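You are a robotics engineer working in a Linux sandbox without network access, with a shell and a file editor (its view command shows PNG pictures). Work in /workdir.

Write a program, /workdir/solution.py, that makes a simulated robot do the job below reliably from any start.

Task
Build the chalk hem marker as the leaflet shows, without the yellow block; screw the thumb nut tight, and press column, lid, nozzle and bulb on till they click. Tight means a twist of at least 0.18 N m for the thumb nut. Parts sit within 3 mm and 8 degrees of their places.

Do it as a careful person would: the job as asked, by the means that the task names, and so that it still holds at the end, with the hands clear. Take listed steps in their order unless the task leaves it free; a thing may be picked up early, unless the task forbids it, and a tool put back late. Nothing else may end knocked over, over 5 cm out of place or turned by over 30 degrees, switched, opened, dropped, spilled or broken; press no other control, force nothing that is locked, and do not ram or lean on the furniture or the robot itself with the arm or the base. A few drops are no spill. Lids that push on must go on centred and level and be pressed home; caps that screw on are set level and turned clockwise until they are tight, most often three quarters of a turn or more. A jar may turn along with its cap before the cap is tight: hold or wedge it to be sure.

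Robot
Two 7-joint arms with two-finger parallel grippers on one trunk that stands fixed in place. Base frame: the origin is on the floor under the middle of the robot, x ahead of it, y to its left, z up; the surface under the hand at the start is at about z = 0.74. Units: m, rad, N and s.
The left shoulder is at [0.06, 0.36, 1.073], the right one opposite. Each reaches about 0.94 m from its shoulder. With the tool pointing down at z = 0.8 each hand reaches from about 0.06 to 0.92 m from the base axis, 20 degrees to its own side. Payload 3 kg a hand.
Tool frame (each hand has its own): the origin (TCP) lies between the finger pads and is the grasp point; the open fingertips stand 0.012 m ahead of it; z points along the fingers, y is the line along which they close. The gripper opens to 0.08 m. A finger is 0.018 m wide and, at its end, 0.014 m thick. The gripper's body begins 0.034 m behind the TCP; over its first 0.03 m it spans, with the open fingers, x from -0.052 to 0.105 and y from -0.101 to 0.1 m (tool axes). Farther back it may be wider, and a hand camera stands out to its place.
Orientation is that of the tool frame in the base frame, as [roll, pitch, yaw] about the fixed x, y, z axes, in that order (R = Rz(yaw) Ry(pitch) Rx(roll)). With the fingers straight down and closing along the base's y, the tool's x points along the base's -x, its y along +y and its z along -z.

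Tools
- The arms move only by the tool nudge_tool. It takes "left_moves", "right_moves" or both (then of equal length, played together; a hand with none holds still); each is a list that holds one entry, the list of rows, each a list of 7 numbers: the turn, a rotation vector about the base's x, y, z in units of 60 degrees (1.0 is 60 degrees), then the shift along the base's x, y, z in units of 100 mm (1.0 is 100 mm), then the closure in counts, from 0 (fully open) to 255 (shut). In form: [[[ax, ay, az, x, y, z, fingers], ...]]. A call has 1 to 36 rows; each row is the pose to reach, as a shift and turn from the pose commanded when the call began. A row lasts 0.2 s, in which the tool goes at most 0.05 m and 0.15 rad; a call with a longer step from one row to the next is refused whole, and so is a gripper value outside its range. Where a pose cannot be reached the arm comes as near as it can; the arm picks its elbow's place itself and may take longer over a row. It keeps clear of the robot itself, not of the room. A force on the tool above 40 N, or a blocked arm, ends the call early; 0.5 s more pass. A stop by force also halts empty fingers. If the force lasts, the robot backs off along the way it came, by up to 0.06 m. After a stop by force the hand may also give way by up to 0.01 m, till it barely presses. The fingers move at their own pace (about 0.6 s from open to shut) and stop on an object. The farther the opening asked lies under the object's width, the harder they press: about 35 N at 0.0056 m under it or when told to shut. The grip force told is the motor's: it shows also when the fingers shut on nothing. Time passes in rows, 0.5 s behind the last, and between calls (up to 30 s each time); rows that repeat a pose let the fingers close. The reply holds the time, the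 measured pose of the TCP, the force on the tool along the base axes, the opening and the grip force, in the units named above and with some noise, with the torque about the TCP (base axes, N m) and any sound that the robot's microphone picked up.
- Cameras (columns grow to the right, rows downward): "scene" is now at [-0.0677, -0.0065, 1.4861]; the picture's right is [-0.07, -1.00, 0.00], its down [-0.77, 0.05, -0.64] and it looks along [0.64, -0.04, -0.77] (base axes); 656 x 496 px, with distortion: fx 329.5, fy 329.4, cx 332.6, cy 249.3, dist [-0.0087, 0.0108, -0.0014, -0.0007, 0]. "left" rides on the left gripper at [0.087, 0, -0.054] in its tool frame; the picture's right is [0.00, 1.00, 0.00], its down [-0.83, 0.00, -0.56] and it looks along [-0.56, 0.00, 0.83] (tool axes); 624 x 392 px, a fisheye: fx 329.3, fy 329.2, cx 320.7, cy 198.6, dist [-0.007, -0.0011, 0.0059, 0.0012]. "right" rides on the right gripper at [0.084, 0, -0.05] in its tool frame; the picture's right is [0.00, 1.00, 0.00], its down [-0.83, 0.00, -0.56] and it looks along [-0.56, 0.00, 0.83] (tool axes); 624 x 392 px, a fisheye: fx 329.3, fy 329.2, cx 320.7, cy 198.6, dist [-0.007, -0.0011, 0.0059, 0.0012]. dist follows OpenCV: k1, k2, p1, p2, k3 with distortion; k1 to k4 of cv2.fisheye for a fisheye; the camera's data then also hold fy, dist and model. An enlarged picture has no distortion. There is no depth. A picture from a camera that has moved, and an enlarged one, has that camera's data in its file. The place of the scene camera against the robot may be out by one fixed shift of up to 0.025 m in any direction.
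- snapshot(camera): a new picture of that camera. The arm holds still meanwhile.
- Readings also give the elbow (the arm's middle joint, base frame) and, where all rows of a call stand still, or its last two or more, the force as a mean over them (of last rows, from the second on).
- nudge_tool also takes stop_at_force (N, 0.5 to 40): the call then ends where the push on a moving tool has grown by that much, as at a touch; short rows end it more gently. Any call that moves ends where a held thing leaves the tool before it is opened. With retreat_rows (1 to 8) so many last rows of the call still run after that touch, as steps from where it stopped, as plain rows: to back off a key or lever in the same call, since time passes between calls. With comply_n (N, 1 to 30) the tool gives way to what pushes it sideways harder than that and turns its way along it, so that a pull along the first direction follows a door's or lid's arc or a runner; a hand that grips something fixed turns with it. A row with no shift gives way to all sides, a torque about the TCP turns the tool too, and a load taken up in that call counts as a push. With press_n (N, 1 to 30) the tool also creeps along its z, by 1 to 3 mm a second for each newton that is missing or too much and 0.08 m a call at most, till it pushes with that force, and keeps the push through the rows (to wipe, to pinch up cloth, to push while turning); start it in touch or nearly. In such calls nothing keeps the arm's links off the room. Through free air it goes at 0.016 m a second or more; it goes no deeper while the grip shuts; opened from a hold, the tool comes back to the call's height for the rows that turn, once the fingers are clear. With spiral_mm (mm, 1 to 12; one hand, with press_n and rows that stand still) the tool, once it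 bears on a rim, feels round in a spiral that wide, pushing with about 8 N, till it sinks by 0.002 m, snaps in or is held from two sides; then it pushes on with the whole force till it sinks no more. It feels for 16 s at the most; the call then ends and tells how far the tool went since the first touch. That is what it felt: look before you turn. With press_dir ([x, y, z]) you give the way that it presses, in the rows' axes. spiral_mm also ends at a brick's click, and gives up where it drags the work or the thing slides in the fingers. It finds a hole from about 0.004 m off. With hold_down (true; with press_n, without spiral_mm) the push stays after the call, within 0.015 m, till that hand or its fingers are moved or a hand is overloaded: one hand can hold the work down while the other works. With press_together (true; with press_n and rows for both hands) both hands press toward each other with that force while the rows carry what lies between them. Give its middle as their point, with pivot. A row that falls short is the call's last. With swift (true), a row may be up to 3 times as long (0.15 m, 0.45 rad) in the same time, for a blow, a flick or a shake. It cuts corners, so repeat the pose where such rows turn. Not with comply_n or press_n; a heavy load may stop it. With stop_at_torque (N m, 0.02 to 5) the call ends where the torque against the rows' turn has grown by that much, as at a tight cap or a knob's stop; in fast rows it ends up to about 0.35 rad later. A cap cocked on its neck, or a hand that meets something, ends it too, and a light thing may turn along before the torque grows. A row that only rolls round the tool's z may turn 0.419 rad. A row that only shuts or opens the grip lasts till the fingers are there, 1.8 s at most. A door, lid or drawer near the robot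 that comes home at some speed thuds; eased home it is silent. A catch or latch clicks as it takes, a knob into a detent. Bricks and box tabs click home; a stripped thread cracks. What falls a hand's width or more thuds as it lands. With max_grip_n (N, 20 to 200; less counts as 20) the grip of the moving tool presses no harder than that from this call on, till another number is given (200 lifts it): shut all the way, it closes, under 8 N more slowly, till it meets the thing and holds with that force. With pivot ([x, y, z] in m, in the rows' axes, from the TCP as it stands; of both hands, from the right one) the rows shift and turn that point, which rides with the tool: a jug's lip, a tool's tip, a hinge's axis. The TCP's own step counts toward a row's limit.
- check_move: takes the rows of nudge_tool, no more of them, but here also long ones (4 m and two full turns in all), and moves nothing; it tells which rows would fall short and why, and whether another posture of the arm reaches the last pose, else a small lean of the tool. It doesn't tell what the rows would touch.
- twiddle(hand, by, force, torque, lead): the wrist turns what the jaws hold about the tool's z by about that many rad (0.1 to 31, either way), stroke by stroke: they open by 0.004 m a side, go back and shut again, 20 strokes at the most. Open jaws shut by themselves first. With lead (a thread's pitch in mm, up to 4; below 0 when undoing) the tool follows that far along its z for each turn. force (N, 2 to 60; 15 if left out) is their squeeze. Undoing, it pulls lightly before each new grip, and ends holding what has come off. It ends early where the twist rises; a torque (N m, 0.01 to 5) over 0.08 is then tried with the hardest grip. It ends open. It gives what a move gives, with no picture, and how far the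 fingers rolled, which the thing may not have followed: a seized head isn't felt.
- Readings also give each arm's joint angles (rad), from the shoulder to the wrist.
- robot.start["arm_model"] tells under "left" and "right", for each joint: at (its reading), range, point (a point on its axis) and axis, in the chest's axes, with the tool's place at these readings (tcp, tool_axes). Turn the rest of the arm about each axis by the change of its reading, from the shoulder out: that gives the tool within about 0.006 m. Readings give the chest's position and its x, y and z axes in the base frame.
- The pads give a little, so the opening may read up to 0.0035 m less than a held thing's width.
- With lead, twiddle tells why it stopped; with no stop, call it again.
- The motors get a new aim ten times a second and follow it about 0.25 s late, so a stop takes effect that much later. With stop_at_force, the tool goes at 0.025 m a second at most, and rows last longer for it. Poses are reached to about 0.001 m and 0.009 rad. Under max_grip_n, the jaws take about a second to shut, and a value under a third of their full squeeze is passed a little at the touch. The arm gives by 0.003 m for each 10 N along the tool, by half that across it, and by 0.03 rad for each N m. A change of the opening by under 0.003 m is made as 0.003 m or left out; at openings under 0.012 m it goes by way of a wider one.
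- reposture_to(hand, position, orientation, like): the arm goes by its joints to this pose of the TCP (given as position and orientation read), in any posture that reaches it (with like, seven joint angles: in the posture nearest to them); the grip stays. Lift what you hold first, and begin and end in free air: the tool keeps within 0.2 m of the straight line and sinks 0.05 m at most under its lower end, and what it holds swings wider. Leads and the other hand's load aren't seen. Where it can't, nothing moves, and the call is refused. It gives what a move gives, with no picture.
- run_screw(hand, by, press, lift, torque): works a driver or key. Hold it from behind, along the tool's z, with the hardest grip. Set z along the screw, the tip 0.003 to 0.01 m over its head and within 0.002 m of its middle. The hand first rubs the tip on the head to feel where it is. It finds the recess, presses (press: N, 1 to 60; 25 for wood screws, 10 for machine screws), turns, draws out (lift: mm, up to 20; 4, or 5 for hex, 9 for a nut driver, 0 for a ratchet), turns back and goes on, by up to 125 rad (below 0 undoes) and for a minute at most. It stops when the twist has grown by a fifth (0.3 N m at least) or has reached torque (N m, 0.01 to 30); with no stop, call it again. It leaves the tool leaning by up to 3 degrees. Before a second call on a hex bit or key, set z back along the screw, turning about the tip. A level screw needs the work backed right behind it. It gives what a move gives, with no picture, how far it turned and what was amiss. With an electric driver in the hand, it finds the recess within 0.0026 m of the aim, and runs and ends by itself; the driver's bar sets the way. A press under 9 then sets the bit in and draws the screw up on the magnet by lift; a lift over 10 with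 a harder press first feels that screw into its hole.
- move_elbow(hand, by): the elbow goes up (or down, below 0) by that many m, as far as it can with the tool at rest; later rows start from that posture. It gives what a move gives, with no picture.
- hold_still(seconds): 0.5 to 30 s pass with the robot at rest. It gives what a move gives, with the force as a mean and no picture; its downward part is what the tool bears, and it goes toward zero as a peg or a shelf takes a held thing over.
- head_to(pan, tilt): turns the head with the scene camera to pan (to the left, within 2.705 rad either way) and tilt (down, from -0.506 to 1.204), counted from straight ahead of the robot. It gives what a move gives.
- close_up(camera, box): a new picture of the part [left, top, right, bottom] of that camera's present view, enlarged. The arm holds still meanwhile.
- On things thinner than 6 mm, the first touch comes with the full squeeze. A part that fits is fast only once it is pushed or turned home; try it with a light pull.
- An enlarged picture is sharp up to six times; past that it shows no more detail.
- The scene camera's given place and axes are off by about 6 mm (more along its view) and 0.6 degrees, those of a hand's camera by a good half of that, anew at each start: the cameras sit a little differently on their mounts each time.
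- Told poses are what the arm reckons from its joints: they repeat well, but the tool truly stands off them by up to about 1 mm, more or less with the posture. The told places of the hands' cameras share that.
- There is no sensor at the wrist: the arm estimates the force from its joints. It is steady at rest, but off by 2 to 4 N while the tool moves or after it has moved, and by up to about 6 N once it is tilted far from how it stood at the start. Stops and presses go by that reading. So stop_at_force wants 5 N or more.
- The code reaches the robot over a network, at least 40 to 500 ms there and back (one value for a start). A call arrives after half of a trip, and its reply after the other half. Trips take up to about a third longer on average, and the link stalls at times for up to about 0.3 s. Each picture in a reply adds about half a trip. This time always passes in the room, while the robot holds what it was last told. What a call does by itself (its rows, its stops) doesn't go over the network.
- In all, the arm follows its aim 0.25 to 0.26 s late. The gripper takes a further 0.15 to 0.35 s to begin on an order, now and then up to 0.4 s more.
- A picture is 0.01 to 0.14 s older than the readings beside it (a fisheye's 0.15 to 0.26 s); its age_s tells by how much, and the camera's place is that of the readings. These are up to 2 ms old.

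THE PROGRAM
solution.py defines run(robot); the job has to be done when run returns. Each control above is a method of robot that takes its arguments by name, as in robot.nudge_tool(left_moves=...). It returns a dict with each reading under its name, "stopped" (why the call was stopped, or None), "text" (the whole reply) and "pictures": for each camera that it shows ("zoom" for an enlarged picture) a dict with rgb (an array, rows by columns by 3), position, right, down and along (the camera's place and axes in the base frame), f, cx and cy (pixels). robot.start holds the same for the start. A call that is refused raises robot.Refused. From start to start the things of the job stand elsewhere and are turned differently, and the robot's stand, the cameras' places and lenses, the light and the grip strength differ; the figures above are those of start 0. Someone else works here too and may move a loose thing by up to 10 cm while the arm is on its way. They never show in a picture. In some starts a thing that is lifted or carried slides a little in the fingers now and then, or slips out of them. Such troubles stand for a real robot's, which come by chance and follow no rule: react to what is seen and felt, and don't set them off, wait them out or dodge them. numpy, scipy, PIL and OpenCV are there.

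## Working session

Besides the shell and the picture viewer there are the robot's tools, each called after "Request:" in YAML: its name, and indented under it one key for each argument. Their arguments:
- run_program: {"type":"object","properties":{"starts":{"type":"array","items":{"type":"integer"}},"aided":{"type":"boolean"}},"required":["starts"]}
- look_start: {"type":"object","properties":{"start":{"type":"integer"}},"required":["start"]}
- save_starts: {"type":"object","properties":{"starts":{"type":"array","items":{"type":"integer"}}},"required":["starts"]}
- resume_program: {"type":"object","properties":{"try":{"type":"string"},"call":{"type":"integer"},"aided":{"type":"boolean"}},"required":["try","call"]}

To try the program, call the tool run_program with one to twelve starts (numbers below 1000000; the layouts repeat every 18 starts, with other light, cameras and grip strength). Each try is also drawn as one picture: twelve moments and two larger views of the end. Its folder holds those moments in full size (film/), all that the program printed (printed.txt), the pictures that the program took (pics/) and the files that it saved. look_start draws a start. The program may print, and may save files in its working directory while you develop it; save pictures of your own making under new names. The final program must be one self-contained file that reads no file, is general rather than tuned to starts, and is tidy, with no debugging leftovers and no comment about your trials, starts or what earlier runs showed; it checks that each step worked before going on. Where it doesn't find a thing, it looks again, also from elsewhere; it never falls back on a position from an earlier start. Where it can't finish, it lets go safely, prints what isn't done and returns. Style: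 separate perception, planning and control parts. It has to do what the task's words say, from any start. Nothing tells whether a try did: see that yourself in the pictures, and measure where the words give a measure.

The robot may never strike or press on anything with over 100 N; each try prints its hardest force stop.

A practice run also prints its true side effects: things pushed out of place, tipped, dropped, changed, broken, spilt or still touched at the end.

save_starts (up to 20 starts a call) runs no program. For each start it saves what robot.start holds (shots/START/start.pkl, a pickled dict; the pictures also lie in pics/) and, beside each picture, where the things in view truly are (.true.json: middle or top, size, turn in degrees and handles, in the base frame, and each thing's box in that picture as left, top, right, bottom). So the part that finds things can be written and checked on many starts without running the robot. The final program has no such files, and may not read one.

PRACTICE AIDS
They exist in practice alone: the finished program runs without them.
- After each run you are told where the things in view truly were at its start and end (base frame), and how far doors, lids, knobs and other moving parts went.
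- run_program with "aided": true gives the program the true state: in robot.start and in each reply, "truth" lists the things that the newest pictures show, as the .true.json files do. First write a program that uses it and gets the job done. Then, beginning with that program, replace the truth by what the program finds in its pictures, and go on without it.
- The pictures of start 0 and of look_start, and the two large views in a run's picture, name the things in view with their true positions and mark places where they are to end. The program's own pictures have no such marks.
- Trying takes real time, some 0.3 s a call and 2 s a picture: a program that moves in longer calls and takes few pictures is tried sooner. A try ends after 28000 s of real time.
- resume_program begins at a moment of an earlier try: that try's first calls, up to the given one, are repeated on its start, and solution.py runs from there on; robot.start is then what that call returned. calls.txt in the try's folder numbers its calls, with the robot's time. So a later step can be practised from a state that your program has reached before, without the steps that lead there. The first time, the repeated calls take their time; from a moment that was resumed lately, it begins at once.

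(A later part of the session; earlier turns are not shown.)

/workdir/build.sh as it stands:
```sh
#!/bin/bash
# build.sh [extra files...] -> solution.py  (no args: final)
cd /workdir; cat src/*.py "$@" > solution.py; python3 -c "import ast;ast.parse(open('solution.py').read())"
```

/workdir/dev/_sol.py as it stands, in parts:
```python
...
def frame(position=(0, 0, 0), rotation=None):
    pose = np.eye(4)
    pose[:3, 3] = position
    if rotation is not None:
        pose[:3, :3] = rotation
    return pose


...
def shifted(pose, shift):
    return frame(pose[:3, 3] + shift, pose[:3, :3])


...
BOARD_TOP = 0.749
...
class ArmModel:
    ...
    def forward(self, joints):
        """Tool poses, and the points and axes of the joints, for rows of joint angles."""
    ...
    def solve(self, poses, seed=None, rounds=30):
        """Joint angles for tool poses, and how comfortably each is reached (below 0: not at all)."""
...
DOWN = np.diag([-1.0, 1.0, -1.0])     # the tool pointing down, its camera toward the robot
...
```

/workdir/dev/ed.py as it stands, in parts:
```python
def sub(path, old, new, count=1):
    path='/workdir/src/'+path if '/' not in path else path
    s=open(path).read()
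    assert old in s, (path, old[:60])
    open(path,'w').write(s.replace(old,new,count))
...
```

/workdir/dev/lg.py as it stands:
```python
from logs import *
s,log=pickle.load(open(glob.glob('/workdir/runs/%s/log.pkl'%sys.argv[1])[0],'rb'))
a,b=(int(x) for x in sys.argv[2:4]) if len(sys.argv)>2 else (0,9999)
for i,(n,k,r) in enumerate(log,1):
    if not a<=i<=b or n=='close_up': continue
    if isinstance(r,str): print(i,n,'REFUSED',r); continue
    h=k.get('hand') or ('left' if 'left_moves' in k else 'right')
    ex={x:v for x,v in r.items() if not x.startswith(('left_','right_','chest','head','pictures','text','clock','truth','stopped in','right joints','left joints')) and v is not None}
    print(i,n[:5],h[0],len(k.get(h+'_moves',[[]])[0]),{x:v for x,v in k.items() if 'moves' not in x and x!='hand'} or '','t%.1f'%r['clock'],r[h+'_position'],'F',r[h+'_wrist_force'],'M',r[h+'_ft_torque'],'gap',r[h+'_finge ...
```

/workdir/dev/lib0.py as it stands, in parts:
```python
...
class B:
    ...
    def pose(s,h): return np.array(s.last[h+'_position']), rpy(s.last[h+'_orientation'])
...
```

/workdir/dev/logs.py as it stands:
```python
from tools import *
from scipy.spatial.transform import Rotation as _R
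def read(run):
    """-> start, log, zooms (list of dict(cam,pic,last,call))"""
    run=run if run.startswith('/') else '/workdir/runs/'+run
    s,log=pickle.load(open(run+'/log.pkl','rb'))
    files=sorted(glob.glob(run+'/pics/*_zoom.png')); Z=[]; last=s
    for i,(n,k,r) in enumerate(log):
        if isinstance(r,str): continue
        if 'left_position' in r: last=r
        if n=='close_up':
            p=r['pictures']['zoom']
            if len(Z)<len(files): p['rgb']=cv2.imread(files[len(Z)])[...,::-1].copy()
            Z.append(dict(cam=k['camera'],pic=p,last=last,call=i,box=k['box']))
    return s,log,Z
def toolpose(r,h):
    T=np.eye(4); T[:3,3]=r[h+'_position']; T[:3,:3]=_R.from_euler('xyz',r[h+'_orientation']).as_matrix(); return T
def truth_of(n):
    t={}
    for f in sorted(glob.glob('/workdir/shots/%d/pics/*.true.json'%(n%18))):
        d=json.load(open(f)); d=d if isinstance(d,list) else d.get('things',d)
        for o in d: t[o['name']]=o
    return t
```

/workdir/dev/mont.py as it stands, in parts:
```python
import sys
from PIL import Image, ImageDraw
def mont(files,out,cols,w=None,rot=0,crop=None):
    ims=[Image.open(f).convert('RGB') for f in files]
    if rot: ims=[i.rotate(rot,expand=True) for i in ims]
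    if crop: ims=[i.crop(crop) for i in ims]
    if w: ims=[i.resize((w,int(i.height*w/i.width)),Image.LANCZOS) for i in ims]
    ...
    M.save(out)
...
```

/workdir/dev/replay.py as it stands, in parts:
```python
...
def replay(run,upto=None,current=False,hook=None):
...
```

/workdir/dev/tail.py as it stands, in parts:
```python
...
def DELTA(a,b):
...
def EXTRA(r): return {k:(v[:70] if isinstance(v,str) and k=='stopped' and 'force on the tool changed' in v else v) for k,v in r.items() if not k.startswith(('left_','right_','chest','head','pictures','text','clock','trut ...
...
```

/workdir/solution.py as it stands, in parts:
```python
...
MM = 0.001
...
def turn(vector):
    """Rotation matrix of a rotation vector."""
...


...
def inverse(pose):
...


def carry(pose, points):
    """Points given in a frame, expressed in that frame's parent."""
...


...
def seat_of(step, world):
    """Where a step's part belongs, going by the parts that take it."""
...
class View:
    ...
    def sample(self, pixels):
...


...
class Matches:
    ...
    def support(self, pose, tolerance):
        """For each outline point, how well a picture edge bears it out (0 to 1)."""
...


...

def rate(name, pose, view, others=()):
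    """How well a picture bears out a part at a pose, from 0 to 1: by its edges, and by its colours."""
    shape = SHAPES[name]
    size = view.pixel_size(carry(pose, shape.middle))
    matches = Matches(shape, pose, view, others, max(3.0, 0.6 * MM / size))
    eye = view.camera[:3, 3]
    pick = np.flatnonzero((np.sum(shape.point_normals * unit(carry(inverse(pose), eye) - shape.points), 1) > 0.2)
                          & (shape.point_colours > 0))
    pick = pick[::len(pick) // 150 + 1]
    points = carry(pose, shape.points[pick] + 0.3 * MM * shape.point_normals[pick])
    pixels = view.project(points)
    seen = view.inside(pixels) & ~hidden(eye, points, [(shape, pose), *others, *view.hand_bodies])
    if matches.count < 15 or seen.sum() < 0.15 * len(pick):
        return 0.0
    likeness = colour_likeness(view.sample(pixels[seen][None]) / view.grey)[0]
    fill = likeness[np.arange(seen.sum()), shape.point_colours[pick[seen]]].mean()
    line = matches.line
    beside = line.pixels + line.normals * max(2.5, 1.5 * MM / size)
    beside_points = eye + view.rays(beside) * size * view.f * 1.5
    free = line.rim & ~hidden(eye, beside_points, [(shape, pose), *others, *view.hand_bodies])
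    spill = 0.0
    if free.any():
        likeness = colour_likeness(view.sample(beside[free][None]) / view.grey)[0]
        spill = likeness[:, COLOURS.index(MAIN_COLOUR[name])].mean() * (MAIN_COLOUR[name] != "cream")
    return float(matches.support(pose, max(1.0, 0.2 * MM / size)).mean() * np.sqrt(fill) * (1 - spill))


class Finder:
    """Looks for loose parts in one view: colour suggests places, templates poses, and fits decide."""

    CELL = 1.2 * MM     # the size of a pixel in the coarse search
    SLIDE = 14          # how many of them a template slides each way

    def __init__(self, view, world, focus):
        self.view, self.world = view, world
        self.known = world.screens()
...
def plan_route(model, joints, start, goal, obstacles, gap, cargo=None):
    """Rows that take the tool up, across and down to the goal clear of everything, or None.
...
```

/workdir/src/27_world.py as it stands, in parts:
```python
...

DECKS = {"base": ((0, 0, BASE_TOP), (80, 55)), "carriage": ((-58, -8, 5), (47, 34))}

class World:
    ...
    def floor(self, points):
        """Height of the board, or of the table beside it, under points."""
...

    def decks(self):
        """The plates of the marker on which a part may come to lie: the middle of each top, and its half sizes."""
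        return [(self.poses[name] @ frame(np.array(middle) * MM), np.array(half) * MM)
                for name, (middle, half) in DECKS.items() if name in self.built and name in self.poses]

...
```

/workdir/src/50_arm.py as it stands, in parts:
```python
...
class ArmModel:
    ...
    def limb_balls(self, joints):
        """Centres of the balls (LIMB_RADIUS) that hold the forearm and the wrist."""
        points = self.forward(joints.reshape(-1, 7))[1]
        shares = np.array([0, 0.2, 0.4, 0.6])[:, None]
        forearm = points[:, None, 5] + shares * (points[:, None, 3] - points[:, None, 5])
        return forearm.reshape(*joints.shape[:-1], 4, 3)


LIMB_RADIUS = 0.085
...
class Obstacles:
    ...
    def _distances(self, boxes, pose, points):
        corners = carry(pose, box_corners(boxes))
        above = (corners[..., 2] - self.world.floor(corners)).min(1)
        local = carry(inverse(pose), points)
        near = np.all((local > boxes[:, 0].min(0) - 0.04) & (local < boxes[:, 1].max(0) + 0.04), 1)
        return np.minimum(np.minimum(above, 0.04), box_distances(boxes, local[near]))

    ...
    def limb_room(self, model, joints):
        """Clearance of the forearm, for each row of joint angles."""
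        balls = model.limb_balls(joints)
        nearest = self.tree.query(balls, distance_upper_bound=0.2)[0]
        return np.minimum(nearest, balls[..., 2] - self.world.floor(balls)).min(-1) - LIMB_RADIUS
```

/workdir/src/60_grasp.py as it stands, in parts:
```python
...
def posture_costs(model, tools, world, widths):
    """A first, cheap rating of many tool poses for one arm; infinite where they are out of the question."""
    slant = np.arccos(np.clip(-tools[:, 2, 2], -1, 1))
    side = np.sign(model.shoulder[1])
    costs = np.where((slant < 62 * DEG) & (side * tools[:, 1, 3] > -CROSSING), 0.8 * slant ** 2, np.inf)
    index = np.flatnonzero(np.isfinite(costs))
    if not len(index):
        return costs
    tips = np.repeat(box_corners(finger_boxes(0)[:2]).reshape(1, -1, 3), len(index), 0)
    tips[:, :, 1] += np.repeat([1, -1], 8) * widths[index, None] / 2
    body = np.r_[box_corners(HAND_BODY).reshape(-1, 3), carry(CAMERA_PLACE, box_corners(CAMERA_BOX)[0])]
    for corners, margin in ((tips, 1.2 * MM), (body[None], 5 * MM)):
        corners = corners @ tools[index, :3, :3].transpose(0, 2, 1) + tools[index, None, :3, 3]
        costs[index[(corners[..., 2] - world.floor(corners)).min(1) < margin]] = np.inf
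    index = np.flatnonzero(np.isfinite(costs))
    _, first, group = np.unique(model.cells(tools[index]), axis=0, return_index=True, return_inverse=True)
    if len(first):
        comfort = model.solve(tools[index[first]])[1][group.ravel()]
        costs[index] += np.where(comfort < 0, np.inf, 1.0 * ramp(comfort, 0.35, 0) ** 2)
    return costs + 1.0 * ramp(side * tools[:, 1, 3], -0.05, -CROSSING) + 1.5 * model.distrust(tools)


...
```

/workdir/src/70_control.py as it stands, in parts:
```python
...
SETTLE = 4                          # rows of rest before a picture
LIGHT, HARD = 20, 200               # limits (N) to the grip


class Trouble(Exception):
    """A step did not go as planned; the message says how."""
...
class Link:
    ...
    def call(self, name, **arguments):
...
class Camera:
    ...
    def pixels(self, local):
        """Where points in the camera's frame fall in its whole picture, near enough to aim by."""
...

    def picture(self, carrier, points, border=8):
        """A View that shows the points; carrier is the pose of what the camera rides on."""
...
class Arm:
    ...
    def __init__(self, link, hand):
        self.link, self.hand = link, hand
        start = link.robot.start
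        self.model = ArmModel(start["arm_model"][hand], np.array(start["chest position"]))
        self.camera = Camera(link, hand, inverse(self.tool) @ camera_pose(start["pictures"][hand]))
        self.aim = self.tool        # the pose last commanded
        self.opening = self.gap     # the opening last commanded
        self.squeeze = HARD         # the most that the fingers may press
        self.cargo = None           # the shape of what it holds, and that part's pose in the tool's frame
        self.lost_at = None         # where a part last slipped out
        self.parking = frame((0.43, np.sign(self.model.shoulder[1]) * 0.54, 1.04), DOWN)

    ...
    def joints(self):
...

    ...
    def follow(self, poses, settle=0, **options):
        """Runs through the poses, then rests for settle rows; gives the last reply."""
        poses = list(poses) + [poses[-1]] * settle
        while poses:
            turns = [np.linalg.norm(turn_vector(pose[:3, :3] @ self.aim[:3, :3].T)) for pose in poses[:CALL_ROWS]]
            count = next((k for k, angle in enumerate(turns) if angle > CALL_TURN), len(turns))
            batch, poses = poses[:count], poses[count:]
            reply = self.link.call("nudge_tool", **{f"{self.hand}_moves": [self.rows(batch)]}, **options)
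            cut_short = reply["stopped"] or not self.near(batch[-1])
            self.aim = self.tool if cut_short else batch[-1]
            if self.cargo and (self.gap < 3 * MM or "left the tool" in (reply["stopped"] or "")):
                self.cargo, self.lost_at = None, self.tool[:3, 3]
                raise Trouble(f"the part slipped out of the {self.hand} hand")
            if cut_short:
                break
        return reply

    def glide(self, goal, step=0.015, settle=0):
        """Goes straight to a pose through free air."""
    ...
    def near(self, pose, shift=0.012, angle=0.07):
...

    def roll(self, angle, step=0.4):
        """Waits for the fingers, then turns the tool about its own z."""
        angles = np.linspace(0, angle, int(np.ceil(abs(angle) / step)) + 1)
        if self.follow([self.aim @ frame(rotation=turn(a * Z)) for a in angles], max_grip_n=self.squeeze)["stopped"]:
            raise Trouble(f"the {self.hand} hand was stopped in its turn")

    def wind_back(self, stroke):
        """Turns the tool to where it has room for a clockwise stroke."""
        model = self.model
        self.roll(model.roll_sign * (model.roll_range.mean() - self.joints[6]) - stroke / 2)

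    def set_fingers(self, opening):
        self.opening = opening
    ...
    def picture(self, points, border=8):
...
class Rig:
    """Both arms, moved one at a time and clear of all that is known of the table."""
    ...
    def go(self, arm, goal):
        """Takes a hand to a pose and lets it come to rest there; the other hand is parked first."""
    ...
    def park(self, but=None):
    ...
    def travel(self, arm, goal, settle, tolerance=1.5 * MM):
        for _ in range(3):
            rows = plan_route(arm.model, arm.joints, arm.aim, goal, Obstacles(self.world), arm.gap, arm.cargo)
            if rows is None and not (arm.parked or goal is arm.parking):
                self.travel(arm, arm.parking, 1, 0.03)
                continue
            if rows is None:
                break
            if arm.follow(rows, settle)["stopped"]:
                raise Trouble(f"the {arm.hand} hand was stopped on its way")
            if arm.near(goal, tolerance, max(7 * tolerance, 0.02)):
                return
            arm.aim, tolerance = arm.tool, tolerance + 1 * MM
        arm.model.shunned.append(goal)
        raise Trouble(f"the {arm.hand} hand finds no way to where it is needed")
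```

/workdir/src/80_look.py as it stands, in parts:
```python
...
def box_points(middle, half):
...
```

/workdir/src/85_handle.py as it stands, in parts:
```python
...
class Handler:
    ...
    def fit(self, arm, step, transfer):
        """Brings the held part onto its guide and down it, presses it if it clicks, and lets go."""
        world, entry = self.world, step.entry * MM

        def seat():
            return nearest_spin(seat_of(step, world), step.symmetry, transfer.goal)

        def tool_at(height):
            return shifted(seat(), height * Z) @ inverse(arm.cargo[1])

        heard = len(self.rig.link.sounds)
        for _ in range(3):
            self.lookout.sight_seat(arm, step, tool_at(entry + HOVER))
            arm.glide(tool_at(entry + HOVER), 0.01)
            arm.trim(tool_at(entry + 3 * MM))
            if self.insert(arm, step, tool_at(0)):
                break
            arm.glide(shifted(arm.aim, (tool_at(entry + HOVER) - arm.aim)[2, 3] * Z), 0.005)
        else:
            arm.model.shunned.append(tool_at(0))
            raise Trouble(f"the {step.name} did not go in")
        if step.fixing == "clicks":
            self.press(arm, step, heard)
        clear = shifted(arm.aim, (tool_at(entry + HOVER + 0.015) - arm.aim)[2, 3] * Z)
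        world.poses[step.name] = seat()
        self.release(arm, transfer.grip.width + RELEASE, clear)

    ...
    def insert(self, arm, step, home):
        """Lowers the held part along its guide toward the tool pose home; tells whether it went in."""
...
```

View /tmp/m.png

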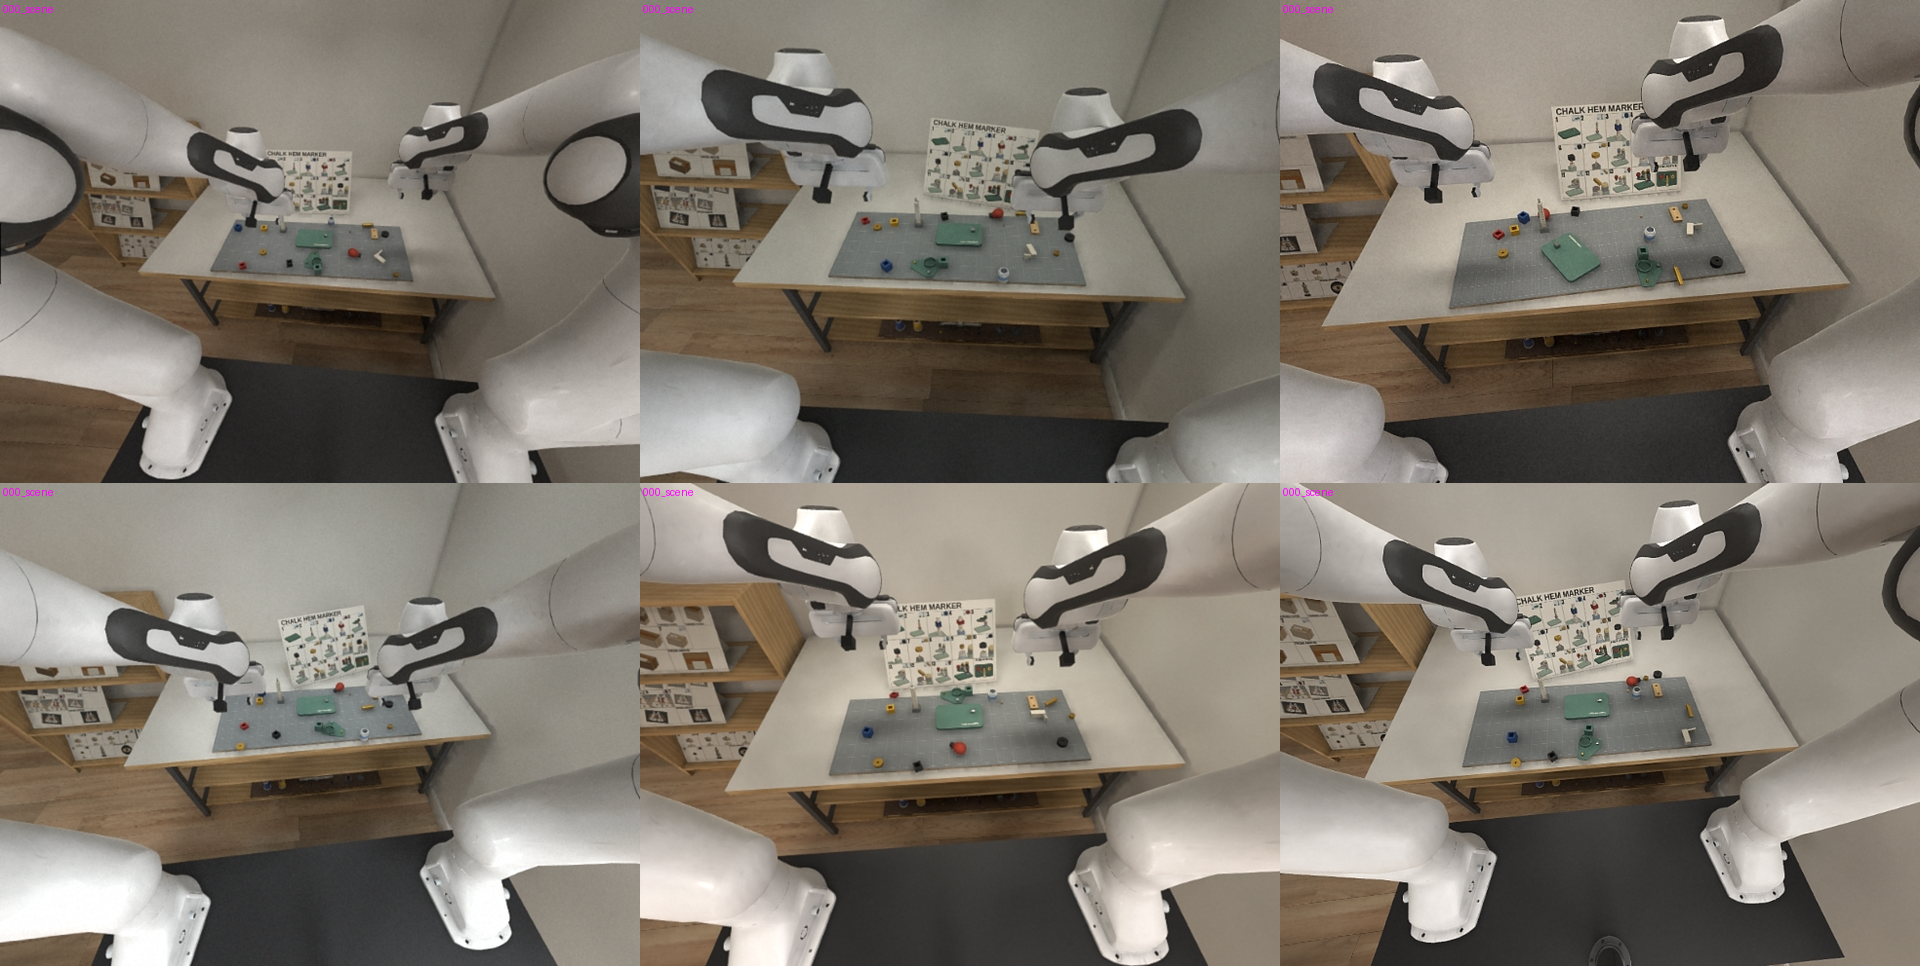

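```bash
cd /workdir && cat > dev/x_elbow.py <<'E'

def _run(robot):
    rig=Rig(robot); link=rig.link
    for a in rig.arms.values(): a.parking=frame((0.64,np.sign(a.model.shoulder[1])*0.46,1.02),DOWN)
    arm=rig.arms['right']; m=arm.model
    def show(label,r=None):
        qm=m.solve(arm.tool)[0][0]; e,em=m.forward(np.array([arm.joints,qm]))[1][:,3]
        print(label,'t%.1f'%link.readings['clock'],DELTA(arm.aim,arm.tool),'q',arm.joints.round(2),'m',qm.round(2),'d',(e-em).round(3),r and {k:v for k,v in EXTRA(r).items()})
    def elbow(by):
        try: show('elbow %g'%by,link.call('move_elbow',hand='right',by=by))
        except Trouble as t: print(t)
    def repost(pose):
        try:
            r=link.call('reposture_to',hand='right',position=pose[:3,3].tolist(),orientation=Rotation.from_matrix(pose[:3,:3]).as_euler('xyz').tolist(),like=m.solve(pose)[0][0].tolist()); arm.aim=pose; show('repost',r)
        except Trouble as t: print(t)
    rig.park(); show('parked')
    rig.scene.picture(np.eye(4), box_points((0.62, 0, BOARD_TOP), (0.32, 0.82, 0.2)))
    elbow(0.2)
    P=frame((0.56,-0.07,0.98),DOWN); rig.go(arm,P); show('mid')
    elbow(0.2)
    for k in range(4):
        arm.wind_back(4.4); show('back'); arm.roll(4.4); show('fwd')
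    elbow(0.2); arm.wind_back(0); show('centre'); elbow(0.2); elbow(0.02); elbow(-0.05); elbow(0.2); elbow(-0.08)
    repost(arm.aim)
    arm.follow([arm.aim],2); show('still')
    arm.roll(2); show('roll'); elbow(-0.08); repost(arm.aim); arm.glide(shifted(arm.aim,0.01*X),settle=3); show('glide')
E
./build.sh dev/tail.py dev/x_elbow.py
```

```text
(no output)
```

Request:
run_program:
  starts: [12]
  aided: true

```text
start 12: the program ran to its end; ended at 66 s after 35 calls; force stops 0; side effects: none; picture: runs/017_start12/film.png
truly, at the start (base frame, m): hem marker base middle [0.537, -0.036, 0.763], turned -88.0 degrees; blue gauge block middle [0.357, 0.218, 0.763], turned 162.0 degrees; red gauge block middle [0.43, 0.209, 0.756], turned -98.0 degrees; marker carriage middle [0.406, 0.11, 0.764], turned 177.0 degrees; top sleeve middle [0.568, 0.161, 0.76], turned -64.0 degrees; chalk jar middle [0.356, -0.09, 0.77], turned -13.0 degrees; chalk sieve middle [0.477, -0.243, 0.755], turned 72.0 degrees; feed pipe middle [0.355, -0.283, 0.759], turned -174.0 degrees; scale column middle [0.582, 0.116, 0.811], turned -88.0 degrees; thumb nut middle [0.549, 0.289, 0.754], turned 107.0 degrees; jar lid middle [0.383, -0.371, 0.756], turned 1.0 degrees; fan nozzle middle [0.597, -0.368, 0.76], turned -176.0 degrees; puffer bulb middle [0.625, -0.12, 0.766], turned 129.0 degrees; yellow gauge block middle [0.579, 0.206, 0.759], turned -78.0 degrees; hem marker work board middle [0.497, -0.037, 0.75], turned -88.0 degrees; hem marker leaflet middle [0.812, 0.065, 0.873], turned -94.0 degrees
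truly, at the end (base frame, m): hem marker base middle [0.537, -0.036, 0.763], turned -88.0 degrees; blue gauge block middle [0.357, 0.218, 0.763], turned 162.0 degrees; red gauge block middle [0.43, 0.209, 0.756], turned -98.0 degrees; marker carriage middle [0.406, 0.11, 0.764], turned 177.0 degrees; top sleeve middle [0.568, 0.161, 0.76], turned -64.0 degrees; chalk jar middle [0.356, -0.09, 0.77], turned -13.0 degrees; chalk sieve middle [0.477, -0.243, 0.755], turned 72.0 degrees; feed pipe middle [0.355, -0.283, 0.759], turned -174.0 degrees; scale column middle [0.582, 0.116, 0.811], turned -88.0 degrees; thumb nut middle [0.549, 0.289, 0.754], turned 107.0 degrees; jar lid middle [0.383, -0.371, 0.756], turned 1.0 degrees; fan nozzle middle [0.597, -0.368, 0.76], turned -176.0 degrees; puffer bulb middle [0.625, -0.12, 0.766], turned 129.0 degrees; hem marker work board middle [0.497, -0.037, 0.75], turned -88.0 degrees; hem marker leaflet middle [0.812, 0.065, 0.873], turned -94.0 degrees; yellow gauge block middle [0.579, 0.206, 0.759], turned -78.0 degrees
 0.42  0.19  0.11  2.07 -0.03  0.88 -3.  ] d [ 0.013 -0.022 -0.002] None
fwd t43.1 d-0.1 -0.2 0.0 r0.1 0.0 -0.2 q [ 0.4   0.19  0.12  2.07 -0.03  0.88  1.41] m [ 0.42  0.19  0.11  2.07 -0.02  0.88  1.4 ] d [ 0.001 -0.001 -0.   ] None
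elbow 0.2 t44.3 d0.1 -0.3 0.2 r0.1 0.1 0.2 q [ 0.4   0.19  0.12  2.07 -0.03  0.88  1.4 ] m [ 0.42  0.19  0.1   2.07 -0.02  0.88  1.4 ] d [ 0.    -0.001  0.   ] {'right hand out of reach, approached as far as the arm can': 'row 1'}
centre t46.5 d-0.3 0.0 -0.6 r-0.1 -0.0 0.4 q [ 0.22  0.2   0.32  2.07 -0.08  0.88 -0.75] m [ 0.42  0.19  0.11  2.07 -0.03  0.88 -0.79] d [ 0.006 -0.01  -0.001] None
elbow 0.2 t47.5 d-0.4 0.0 -0.5 r-0.1 0.0 -0.1 q [ 0.22  0.2   0.32  2.07 -0.08  0.88 -0.74] m [ 0.42  0.19  0.11  2.07 -0.03  0.88 -0.78] d [ 0.006 -0.01  -0.001] {'right hand out of reach, approached as far as the arm can': 'row 1'}
elbow 0.02 t48.5 d-0.4 0.0 -0.5 r-0.1 0.0 -0.1 q [ 0.22  0.2   0.32  2.07 -0.08  0.88 -0.74] m [ 0.42  0.19  0.11  2.07 -0.03  0.88 -0.78] d [ 0.006 -0.01  -0.001] {}
elbow -0.05 t50.7 d-0.3 0.1 -0.3 r-0.1 0.0 -0.1 q [-0.66  0.6   1.31  2.03 -0.68  1.05 -0.35] m [ 0.42  0.19  0.11  2.07 -0.03  0.88 -0.78] d [ 0.078 -0.122 -0.045] {}
elbow 0.2 t52.7 d-0.5 0.3 -0.4 r-0.1 0.1 -0.1 q [-0.02  0.22  0.56  2.07 -0.15  0.89 -0.69] m [ 0.42  0.19  0.11  2.07 -0.03  0.88 -0.78] d [ 0.014 -0.024 -0.002] {'right hand out of reach, approached as far as the arm can': 'row 1'}
elbow -0.08 t54.9 d-0.3 0.1 -0.1 r-0.0 -0.1 -0.1 q [-0.72  0.81  1.44  2.01 -0.88  1.18 -0.23] m [ 0.42  0.19  0.11  2.07 -0.03  0.88 -0.78] d [ 0.107 -0.159 -0.084] {}
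repost t58.0 d-0.2 -0.1 0.3 r0.1 -0.1 0.0 q [ 0.41  0.19  0.12  2.07 -0.03  0.88 -0.78] m [ 0.42  0.19  0.11  2.07 -0.02  0.88 -0.78] d [ 0.    -0.001  0.   ] {}
still t59.3 d-0.1 -0.1 0.2 r0.1 -0.1 -0.1 q [ 0.41  0.19  0.12  2.07 -0.03  0.88 -0.78] m [ 0.42  0.19  0.11  2.07 -0.02  0.88 -0.78] d [ 0.    -0.001  0.   ] None
roll t61.3 d0.2 -0.3 -0.2 r-0.0 0.1 -0.5 q [ 0.56  0.19 -0.03  2.07  0.01  0.88  1.2 ] m [ 0.42  0.19  0.1   2.07 -0.03  0.88  1.22] d [-0.003  0.007 -0.   ] None
elbow -0.08 t64.0 d0.0 0.1 0.1 r0.0 -0.0 0.1 q [ 1.76  0.78 -1.42  2.01  0.86  1.17  0.64] m [ 0.42  0.19  0.11  2.07 -0.03  0.88  1.21] d [-0.089  0.177 -0.079] {}
reposture_to was refused: it found no way there; nothing moved
glide t65.8 d-0.1 0.0 0.0 r-0.1 0.1 0.0 q [ 1.72  0.78 -1.4   1.97  0.86  1.18  0.64] m [ 0.42  0.22  0.1   2.03 -0.03  0.89  1.21] d [-0.086  0.175 -0.077] None
real 69 s, cpu 1 s
```

```bash
cd /workdir && head -12 runs/017_start12/printed.txt | cut -c1-220; python3 dev/mont.py /tmp/m.png 1 900 $(ls runs/017_start12/pics/*zoom.png | head -1); cd dev; for r in 016_start12 016_start16; do grep -n "stopped in its turn" ../runs/$r/notes.txt; done
```

```text
parked t5.6 d-0.3 -0.2 0.0 r0.0 0.1 -0.0 q [-0.04  0.17 -0.13  1.99  0.03  0.99 -0.19] m [-0.09  0.17 -0.09  1.98  0.02  0.99 -0.18] d [-0.     0.002  0.   ] None
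elbow 0.2 t7.0 d-0.3 0.0 0.0 r0.0 0.0 0.1 q [-0.04  0.17 -0.13  1.99  0.03  0.99 -0.19] m [-0.09  0.17 -0.09  1.99  0.02  0.99 -0.19] d [ 0.     0.002 -0.   ] {'right hand out of reach, approached as far as the arm can':
mid t11.3 d0.0 -0.3 -0.8 r0.0 -0.0 -0.0 q [ 0.35  0.2   0.18  2.07 -0.04  0.88  0.56] m [ 0.42  0.19  0.1   2.07 -0.03  0.88  0.54] d [ 0.002 -0.003 -0.   ] None
elbow 0.2 t12.3 d0.0 -0.2 -0.8 r0.0 -0.0 -0.0 q [ 0.35  0.2   0.18  2.07 -0.04  0.88  0.56] m [ 0.42  0.19  0.1   2.07 -0.03  0.88  0.54] d [ 0.002 -0.003 -0.   ] {'right hand out of reach, approached as far as the arm c
back t15.8 d0.0 -0.2 -0.5 r0.0 0.1 0.5 q [ 0.03  0.22  0.52  2.06 -0.14  0.89 -2.93] m [ 0.42  0.19  0.1   2.07 -0.02  0.88 -3.01] d [ 0.013 -0.021 -0.002] None
fwd t19.6 d-0.1 -0.2 0.2 r0.2 0.1 -0.5 q [ 0.42  0.19  0.11  2.07 -0.02  0.88  1.41] m [ 0.42  0.19  0.11  2.07 -0.02  0.88  1.41] d [ 0. -0. -0.] None
back t23.5 d0.1 -0.4 -0.1 r-0.0 -0.3 0.3 q [ 0.02  0.22  0.52  2.07 -0.14  0.88 -2.92] m [ 0.42  0.19  0.1   2.07 -0.03  0.88 -2.99] d [ 0.013 -0.021 -0.002] None
fwd t27.5 d-0.2 0.3 -0.1 r-0.2 -0.1 -0.5 q [ 0.41  0.19  0.12  2.07 -0.03  0.88  1.42] m [ 0.43  0.19  0.11  2.07 -0.03  0.88  1.42] d [ 0.001 -0.    -0.   ] None
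back t31.5 d-0.3 0.3 0.1 r-0.1 -0.3 0.6 q [ 0.02  0.22  0.53  2.07 -0.15  0.88 -2.92] m [ 0.43  0.19  0.11  2.07 -0.03  0.88 -3.01] d [ 0.013 -0.022 -0.002] None
fwd t35.4 d0.0 0.5 0.2 r0.1 -0.1 -0.4 q [ 0.41  0.19  0.12  2.07 -0.03  0.88  1.41] m [ 0.42  0.19  0.11  2.07 -0.03  0.88  1.41] d [ 0.001 -0.001 -0.   ] None
back t39.2 d-0.2 0.0 0.0 r0.1 -0.2 0.2 q [ 0.01  0.22  0.53  2.07 -0.14  0.88 -2.92] m [ 0.42  0.19  0.11  2.07 -0.03  0.88 -3.  ] d [ 0.013 -0.022 -0.002] None
fwd t43.1 d-0.1 -0.2 0.0 r0.1 0.0 -0.2 q [ 0.4   0.19  0.12  2.07 -0.03  0.88  1.41] m [ 0.42  0.19  0.11  2.07 -0.02  0.88  1.4 ] d [ 0.001 -0.001 -0.   ] None
57:[140] TROUBLE the left hand was stopped in its turn
64:[161] TROUBLE the right hand was stopped in its turn
```

View /tmp/m.png

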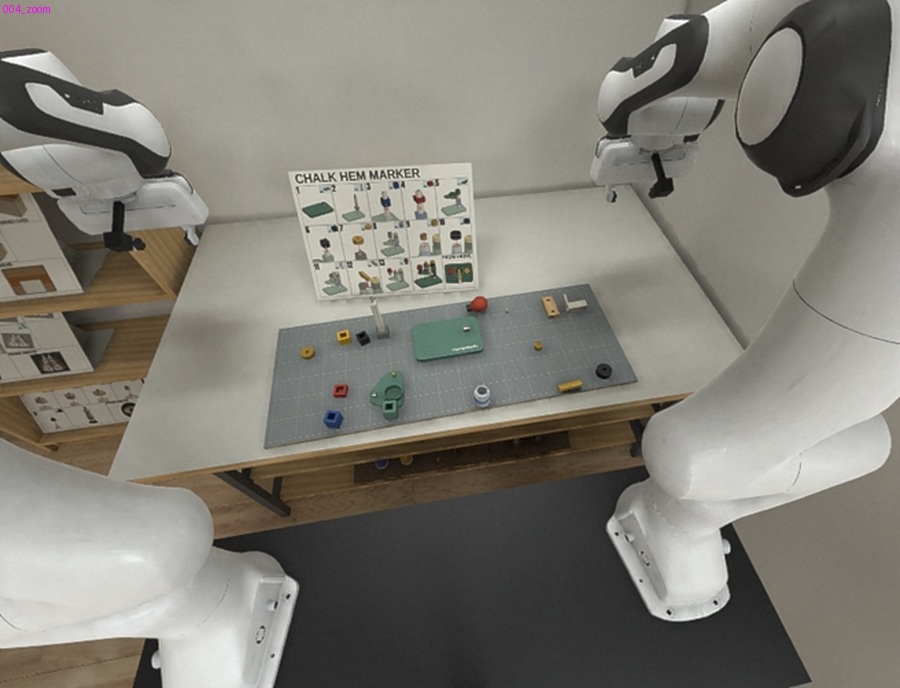

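```bash
cd /workdir/dev && export OMP_NUM_THREADS=1; python3 lg.py 016_start12 128 140 j | cut -c1-330; echo; python3 lg.py 016_start16 150 161 j | cut -c1-330; sed -n '/===== nut/,/===== jar/p' ../runs/016_start16/notes.txt | grep -v twist | cut -c1-200
```

```text
128 nudge l 7 {'max_grip_n': 20} t296.2 [0.5494, -0.0864, 0.8885] F [-3.8, -4.5, -0.2] M [0.08, -0.23, 0.04] gap 0.0287 18.5 [ 0.1  0.7  0.8  1.7 -0.6  0.9 -1. ] 
129 nudge l 5 {'max_grip_n': 20} t298.0 [0.5503, -0.0827, 0.8885] F [-3.4, 3.4, 0.5] M [-0.01, -0.16, 0.05] gap 0.0288 18.7 [-0.1  0.9  1.1  1.7 -0.9  1.1 -2.8] 
130 nudge l 2 {'max_grip_n': 200} t300.1 [0.5503, -0.0826, 0.8885] F [0.7, -0.1, 0.5] M [-0.03, -0.24, 0.06] gap 0.0418 0.1 [-0.1  0.9  1.1  1.7 -0.9  1.1 -2.8] 
131 nudge l 7 {'max_grip_n': 200} t302.2 [0.5516, -0.0844, 0.8881] F [0.2, -0.4, 0.2] M [0.07, -0.12, 0.1] gap 0.0418 0.1 [ 0.1  0.7  0.7  1.7 -0.6  0.9 -0.7] 
132 nudge l 5 {'max_grip_n': 200} t304.0 [0.5511, -0.0843, 0.8877] F [-0.3, -0.5, 0.6] M [0.19, -0.37, 0.07] gap 0.0418 0.1 [ 0.4  0.6  0.4  1.8 -0.3  0.9  1.1] 
133 nudge l 7 {'max_grip_n': 20} t306.8 [0.5521, -0.0843, 0.888] F [2.4, -2.3, 0.5] M [0.02, -0.15, 0.24] gap 0.0292 14.8 [ 0.   0.8  0.8  1.7 -0.7  1.  -1.1] 
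134 nudge l 5 {'max_grip_n': 20} t308.6 [0.5513, -0.0865, 0.8888] F [1.9, -6.9, 0.2] M [0.09, -0.13, 0.19] gap 0.0288 17.6 [-0.1  1.   1.1  1.7 -0.9  1.1 -3. ] 
135 nudge l 2 {'max_grip_n': 200} t310.5 [0.5515, -0.0862, 0.8884] F [0.7, -0.5, 0.4] M [0.21, -0.1, 0.2] gap 0.0418 0.0 [-0.1  1.   1.1  1.7 -0.9  1.1 -3. ] 
136 nudge l 7 {'max_grip_n': 200} t312.6 [0.5509, -0.0843, 0.8882] F [0.5, 0.6, 0.8] M [-0.12, -0.11, 0.19] gap 0.0418 0.1 [ 0.1  0.7  0.7  1.7 -0.6  0.9 -0.7] 
137 nudge l 5 {'max_grip_n': 200} t314.3 [0.5514, -0.0845, 0.888] F [0.1, 1.1, -1.3] M [0.03, -0.31, 0.1] gap 0.0419 0.5 [ 0.4  0.6  0.4  1.8 -0.3  0.9  1.1] 
138 nudge l 7 {'max_grip_n': 20} t317.2 [0.5486, -0.0918, 0.8905] F [2.3, -6.9, -1.4] M [0.0, -0.17, 0.06] gap 0.0106 3.6 [ 0.1  0.7  0.7  1.7 -0.6  0.9 -0.6] {'stopped': 'stopped in row 7 (left hand): the held thing left the tool; the commanded pose is now the measured one'}
139 nudge l 2 {'max_grip_n': 20} t319.2 [0.5482, -0.0923, 0.8909] F [-0.6, 0.1, 0.1] M [0.01, -0.17, 0.05] gap 0.0421 0.0 [ 0.1  0.7  0.7  1.7 -0.6  0.9 -0.6] 
140 nudge l 7  t321.4 [0.5484, -0.0887, 0.9294] F [1.3, -0.3, -0.6] M [0.03, 0.03, 0.07] gap 0.0421 0.1 [ 0.1  0.7  0.8  1.7 -0.5  1.  -0.7] 

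153 nudge r 21  t346.8 [0.7265, -0.0973, 0.9582] F [0.4, -1.8, -0.3] M [0.3, 0.05, 0.09] gap 0.0799 0.0 [ 0.4  0.5  0.   1.7 -0.1  0.8  0.5] 
155 nudge r 9  t349.8 [0.742, -0.1007, 0.913] F [-0.1, -0.2, -0.7] M [0.05, -0.01, -0.11] gap 0.0422 0.0 [ 0.3  0.7  0.   1.4 -0.   1.   0.4] 
156 nudge r 8 {'stop_at_force': 8} t352.1 [0.7421, -0.1007, 0.8875] F [-1.2, 0.4, 0.6] M [0.08, -0.07, 0.06] gap 0.0422 0.1 [ 0.3  0.8  0.   1.4 -0.   1.   0.4] 
157 nudge r 7 {'max_grip_n': 200} t354.2 [0.7422, -0.1002, 0.8878] F [-0.6, -0.5, 0.1] M [0.03, 0.01, -0.21] gap 0.0422 0.1 [ 0.   0.8  0.4  1.4 -0.4  1.  -1.7] 
158 nudge r 3 {'max_grip_n': 200} t355.5 [0.7418, -0.1001, 0.8878] F [-1.4, -0.1, -0.7] M [0.05, -0.08, 0.03] gap 0.0422 0.0 [-0.1  0.9  0.6  1.4 -0.5  1.  -2.7] 
159 nudge r 7 {'max_grip_n': 20} t358.9 [0.7416, -0.1048, 0.8866] F [-2.6, -1.7, 0.9] M [0.02, 0.28, -0.15] gap 0.0059 1.0 [ 0.2  0.8  0.3  1.4 -0.2  1.  -0.8] {'stopped': 'stopped in row 7 (right hand): the held thing left the tool; the commanded pose is now the measured one'}
160 nudge r 2 {'max_grip_n': 20} t360.4 [0.7421, -0.1041, 0.8865] F [-0.9, 0.4, -0.6] M [-0.04, 0.0, -0.07] gap 0.0418 0.1 [ 0.2  0.8  0.3  1.4 -0.2  1.  -0.8] 
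161 nudge r 7  t362.5 [0.7418, -0.1042, 0.9269] F [-0.2, 0.9, -0.3] M [-0.15, 0.03, -0.03] gap 0.0418 0.0 [ 0.2  0.7  0.3  1.4 -0.2  1.1 -0.8] 
[123] ===== nut t=279
[129] study nut [[(0.94, 4), (0.77, 0)], [(0.94, 4), (0.77, 0)]] d-3.3 -1.0 1.8 r-0.4 4.3 0.3
[129] plan nut left True 1.1 slant 12 12 tcp [ 0.6  0.  15.9]
[131] inspect nut (0.87, array([ 0.7, -0.8, -0.2]), 0.3)
[134] grasp nut False 0.0285 44.2 d0.5 -0.4 -0.2 r-0.0 -0.1 -0.1
[137] held nut 0.61 d-0.1 -0.1 -0.2 r-0.0 -0.1 -0.3
[138] guide column 0.38 126 d-1.7 -0.0 0.0 r-0.0 0.0 0.5
[141] down True d-0.1 -0.4 5.8 r-0.3 -0.3 -0.0 [-0.8, -1.3, 1.4] None
[143] TROUBLE the nut cannot be reached from above
[152] refresh 0.94 {'yellow block': (0.95, 3), 'nozzle': (0.94, 0), 'bulb': (0.92, 0), 'lid': (0.9, 0), 'pipe': (0.85, 0), 'jar': (0.85, 0), 'sieve': (0.78, 0)} missing ['nut']
[154] on guide 0.81 d1.5 -0.6 6.7 r-0.4 -0.2 -0.0
[161] TROUBLE the right hand was stopped in its turn
[169] refresh 0.67 {'nozzle': (0.96, 0), 'yellow block': (0.95, 3), 'bulb': (0.93, 0), 'lid': (0.91, 0), 'jar': (0.87, 0), 'pipe': (0.85, 0), 'sieve': (0.79, 0)} missing ['nut']
[171] on guide 0.14 d0.6 3.3 7.4 r-0.3 0.6 0.0
[173] search None
[175] search (0.68, array([0.804, 0.219, 0.762]))
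[180] study nut [] []
[182] search None
[184] search None
[186] search None
[188] search None
[190] search None
[193] search None
[195] search None
[197] search None
[199] search None
[201] search None
[203] search (0.42, array([0.812, 0.059, 0.762]))
[208] study nut [] []
[208] TROUBLE the nut is nowhere to be seen
[217] refresh 0.92 {'yellow block': (0.95, 3), 'lid': (0.91, 0), 'bulb': (0.9, 0), 'jar': (0.87, 0), 'pipe': (0.83, 0), 'sieve': (0.79, 0), 'nozzle': (0.5, 302)} missing ['nut']
[219] on guide 0.8 d1.3 0.2 6.0 r-0.0 -0.0 -0.0
[282] seated nut 0.07 0.05 379 d0.1 0.8 0.8 r0.1 -0.1 -0.0
[282] TROUBLE the nut does not sit in its place
[290] refresh 0.7 {'yellow block': (0.95, 3), 'bulb': (0.92, 1), 'jar': (0.76, 0), 'nozzle': (0.49, 504), 'lid': (0.46, 204)} missing ['nut']
[292] on guide 0.73 d0.8 -0.2 0.6 r0.1 0.5 -0.0
[293] seated nut 0.61 0.74 383 d-0.0 0.1 0.7 r-0.1 -0.0 0.0
[293] ===== jar t=626
```

```bash
cd /workdir && cat dev/ed.py && python3 - <<'E'
import sys; sys.path.insert(0,'dev')
from ed import *
sub('src/27_world.py','''DECKS = {''','''TABLE_END, TABLE_BACK = 0.715, 0.53     # how far from the board's middle walls and furniture may begin
DECKS = {''')
sub('src/27_world.py','''    def decks(self):''','''    def in_the_open(self, points):
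        """Distance of points from the ground under them, and from the room round the table."""
        local = carry(inverse(self.board), points)
        return np.minimum(points[..., 2] - self.floor(points),
                          np.minimum(TABLE_END - np.abs(local[..., 1]), TABLE_BACK - local[..., 0]))

    def decks(self):''')
sub('src/50_arm.py','''        above = (corners[..., 2] - self.world.floor(corners)).min(1)
''','''        above = self.world.in_the_open(corners).min(1)
''')
sub('src/50_arm.py','''balls[..., 2] - self.world.floor(balls)).min(-1)''','''self.world.in_the_open(balls)).min(-1)''')
sub('src/50_arm.py','''        """Centres of the balls (LIMB_RADIUS) that hold the forearm and the wrist."""''','''        """Centres of the balls (LIMB_RADIUS) that hold the forearm, from the wrist to the elbow."""''')
sub('src/50_arm.py','''[0, 0.2, 0.4, 0.6])''','''[0, 0.2, 0.4, 0.6, 1])''')
sub('src/50_arm.py','''joints.shape[:-1], 4, 3)''','''joints.shape[:-1], len(shares), 3)''')
sub('src/60_grasp.py','''(corners[..., 2] - world.floor(corners)).min(1) < margin''','''world.in_the_open(corners).min(1) < margin''')
sub('src/70_control.py','''frame((0.43, np.sign(self.model.shoulder[1]) * 0.54, 1.04), DOWN)''','''frame((0.64, np.sign(self.model.shoulder[1]) * 0.46, 1.03), DOWN)''')
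sub('src/70_control.py','''    def roll(self, angle, step=0.4):
        """Waits for the fingers, then turns the tool about its own z."""
        angles = np.linspace(0, angle, int(np.ceil(abs(angle) / step)) + 1)
        if self.follow([self.aim @ frame(rotation=turn(a * Z)) for a in angles], max_grip_n=self.squeeze)["stopped"]:
            raise Trouble(f"the {self.hand} hand was stopped in its turn")
''','''    def raise_elbow(self):
        """Brings the elbow, which wanders as the arm moves, back up to where the plans have it."""
        planned, real = self.model.forward(np.array([self.model.solve(self.aim)[0][0], self.joints]))[1][:, 3]
        if np.linalg.norm(planned - real) > 0.05 and planned[2] > real[2] + 5 * MM:
            self.link.call("move_elbow", hand=self.hand, by=round(planned[2] - real[2] + 0.01, 3))

    def roll(self, angle, step=0.4):
        """Waits for the fingers, then turns the tool about its own z, as long as they keep their hold."""
        angles = np.linspace(0, angle, int(np.ceil(abs(angle) / step)) + 1)
        stop = self.follow([self.aim @ frame(rotation=turn(a * Z)) for a in angles], max_grip_n=self.squeeze)["stopped"]
        if stop and SLIP not in stop:
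            raise Trouble(f"the {self.hand} hand was stopped in its turn")
''')
sub('src/70_control.py','''- stroke / 2)
''','''- stroke / 2)
        self.raise_elbow()
''')
sub('src/70_control.py','''"left the tool" in (reply''','''SLIP in (reply''')
sub('src/70_control.py','''LIGHT, HARD = 20, 200               # limits (N) to the grip
''','''LIGHT, HARD = 20, 200               # limits (N) to the grip
SLIP = "left the tool"              # how a stop is told when the fingers have lost their hold
''')
sub('src/70_control.py','''        for _ in range(3):
            rows = plan_route(''','''        for _ in range(3):
            arm.raise_elbow()
            rows = plan_route(''')
sub('src/70_control.py','''            if arm.near(goal, tolerance, max(7 * tolerance, 0.02)):
                return
''','''            if arm.near(goal, tolerance, max(7 * tolerance, 0.02)):
                arm.raise_elbow()
                return
''')
sub('src/85_handle.py','''        world.poses[step.name] = seat()
''','''        world.poses[step.name] = seat_of(step, world)
''')
E
cat dev/t10.py; cat > dev/t14.py <<'E'
from replay import *
np.set_printoptions(linewidth=200,legacy='1.25',suppress=True)
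def hook(m):
    src=open('/workdir/runs/016_start0/solution.py').read()
    a=src.index('def rate('); b=src.index('class Finder')
    exec(src[a:b].replace('    return float(matches.support','    name=="carriage" and view.f>400 and print(REC.i,"sup",matches.support(pose, max(1.0, 0.2 * MM / size)).mean().round(2),"fill",fill.round(2),"spill",round(spill,2),free.sum(),line.rim.sum(),view.grey,np.median(view.sample(pixels[seen][None])[0],0))\n    return float(matches.support'),m.__dict__)
replay('016_start0',96,hook=hook)
replay('016_start7',100,hook=hook)
E
cd dev; export OMP_NUM_THREADS=1 OPENBLAS_NUM_THREADS=1; time python3 t14.py | awk '$1>90'
```

```text
def sub(path, old, new, count=1):
    path='/workdir/src/'+path if '/' not in path else path
    s=open(path).read()
    assert old in s, (path, old[:60])
    open(path,'w').write(s.replace(old,new,count))
def cut(path, a, b, new):
    path='/workdir/src/'+path if '/' not in path else path
    s=open(path).read()
    i=s.index(a); j=s.index(b,i) if b else len(s)
    open(path,'w').write(s[:i]+new+s[j:])
from logs import *
S=load(60)
from _sol import *
from multiprocessing import Pool
W=pickle.load(open('worlds.pkl','rb'))
def job(n):
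    st=pickle.load(open('/workdir/shots/%d/start.pkl'%n,'rb'))
    models={h:ArmModel(st['arm_model'][h],np.array(st['chest position'])) for h in HANDS}
    w=World(W[n][0]); w.poses.update(W[n][1]); line='%2d'%n; hand=None; T0=time.time()
    for step in STEPS:
        for k in range(4):
            t=plan_transfer(models,w,step.name,hand)
            if t is None: line+=' [%s NONE]'%step.name; break
            hand=t.hand; m=models[hand]
            park=frame((0.43, np.sign(m.shoulder[1]) * 0.54, 1.04), DOWN)
            t0=time.time()
            a=plan_route(m,m.solve(park)[0][0],park,backed(t.pick,BACK_OFF),Obstacles(w),t.opening)
            pose=w.poses.pop(step.name); hold=inverse(t.grip.tool); cargo=(SHAPES[step.name],hold)
            s0=shifted(t.pick,0.012*Z)
            g=shifted(t.goal,((step.entry-step.drop)*MM+HOVER if t.final else 0.02)*Z)@t.grip.tool
            b=plan_route(m,m.solve(s0)[0][0],s0,g,Obstacles(w),t.grip.width,cargo)
            hs=[carry(r@hold,SHAPES[step.name].corners)[:,2].min()-.749 for r in b] if b else [0]
            ok=all(np.linalg.norm(p[:3,3]-q[:3,3])<.0499 and np.linalg.norm(turn_vector(p[:3,:3]@q[:3,:3].T))<.149 for rows,s in((a,park),(b,s0)) if rows for p,q in zip([s]+rows,rows))
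            line+=' %s:%s/%s,h%.0f/%.0f%s'%(step.name[:3],a and len(a),b and len(b),np.mean(hs)*1e3,max(hs)*1e3,'' if ok else ' BADSTEP')+('(%.0fs)'%(time.time()-t0) if time.time()-t0>2 else '')
            if t.final: break
            g=t.goal
            w.poses[step.name]=w.rested(SHAPES[step.name],level(g)) if g[2,2]>.8 else g
        w.poses[step.name]=seat_of(step,w); w.built.append(step.name)
    print(line,'%.0fs'%(time.time()-T0),flush=True)
if __name__=='__main__':
    Pool(2).map(job,[int(a) for a in sys.argv[1:]] or range(18),1)
95 sup 0.63 fill 0.87 spill 0.42 53 260 [105.65302  107.87646  103.683395] [60.297123 75.47814  66.78786 ]
Looking again: the carriage does not sit in its place.
99 sup 0.8 fill 0.91 spill 0.54 52 251 [114.80264  115.37752  111.099884] [64.864746 83.633835 73.40407 ]
real	1m0.067s
user	0m57.972s
sys	0m2.318s
```

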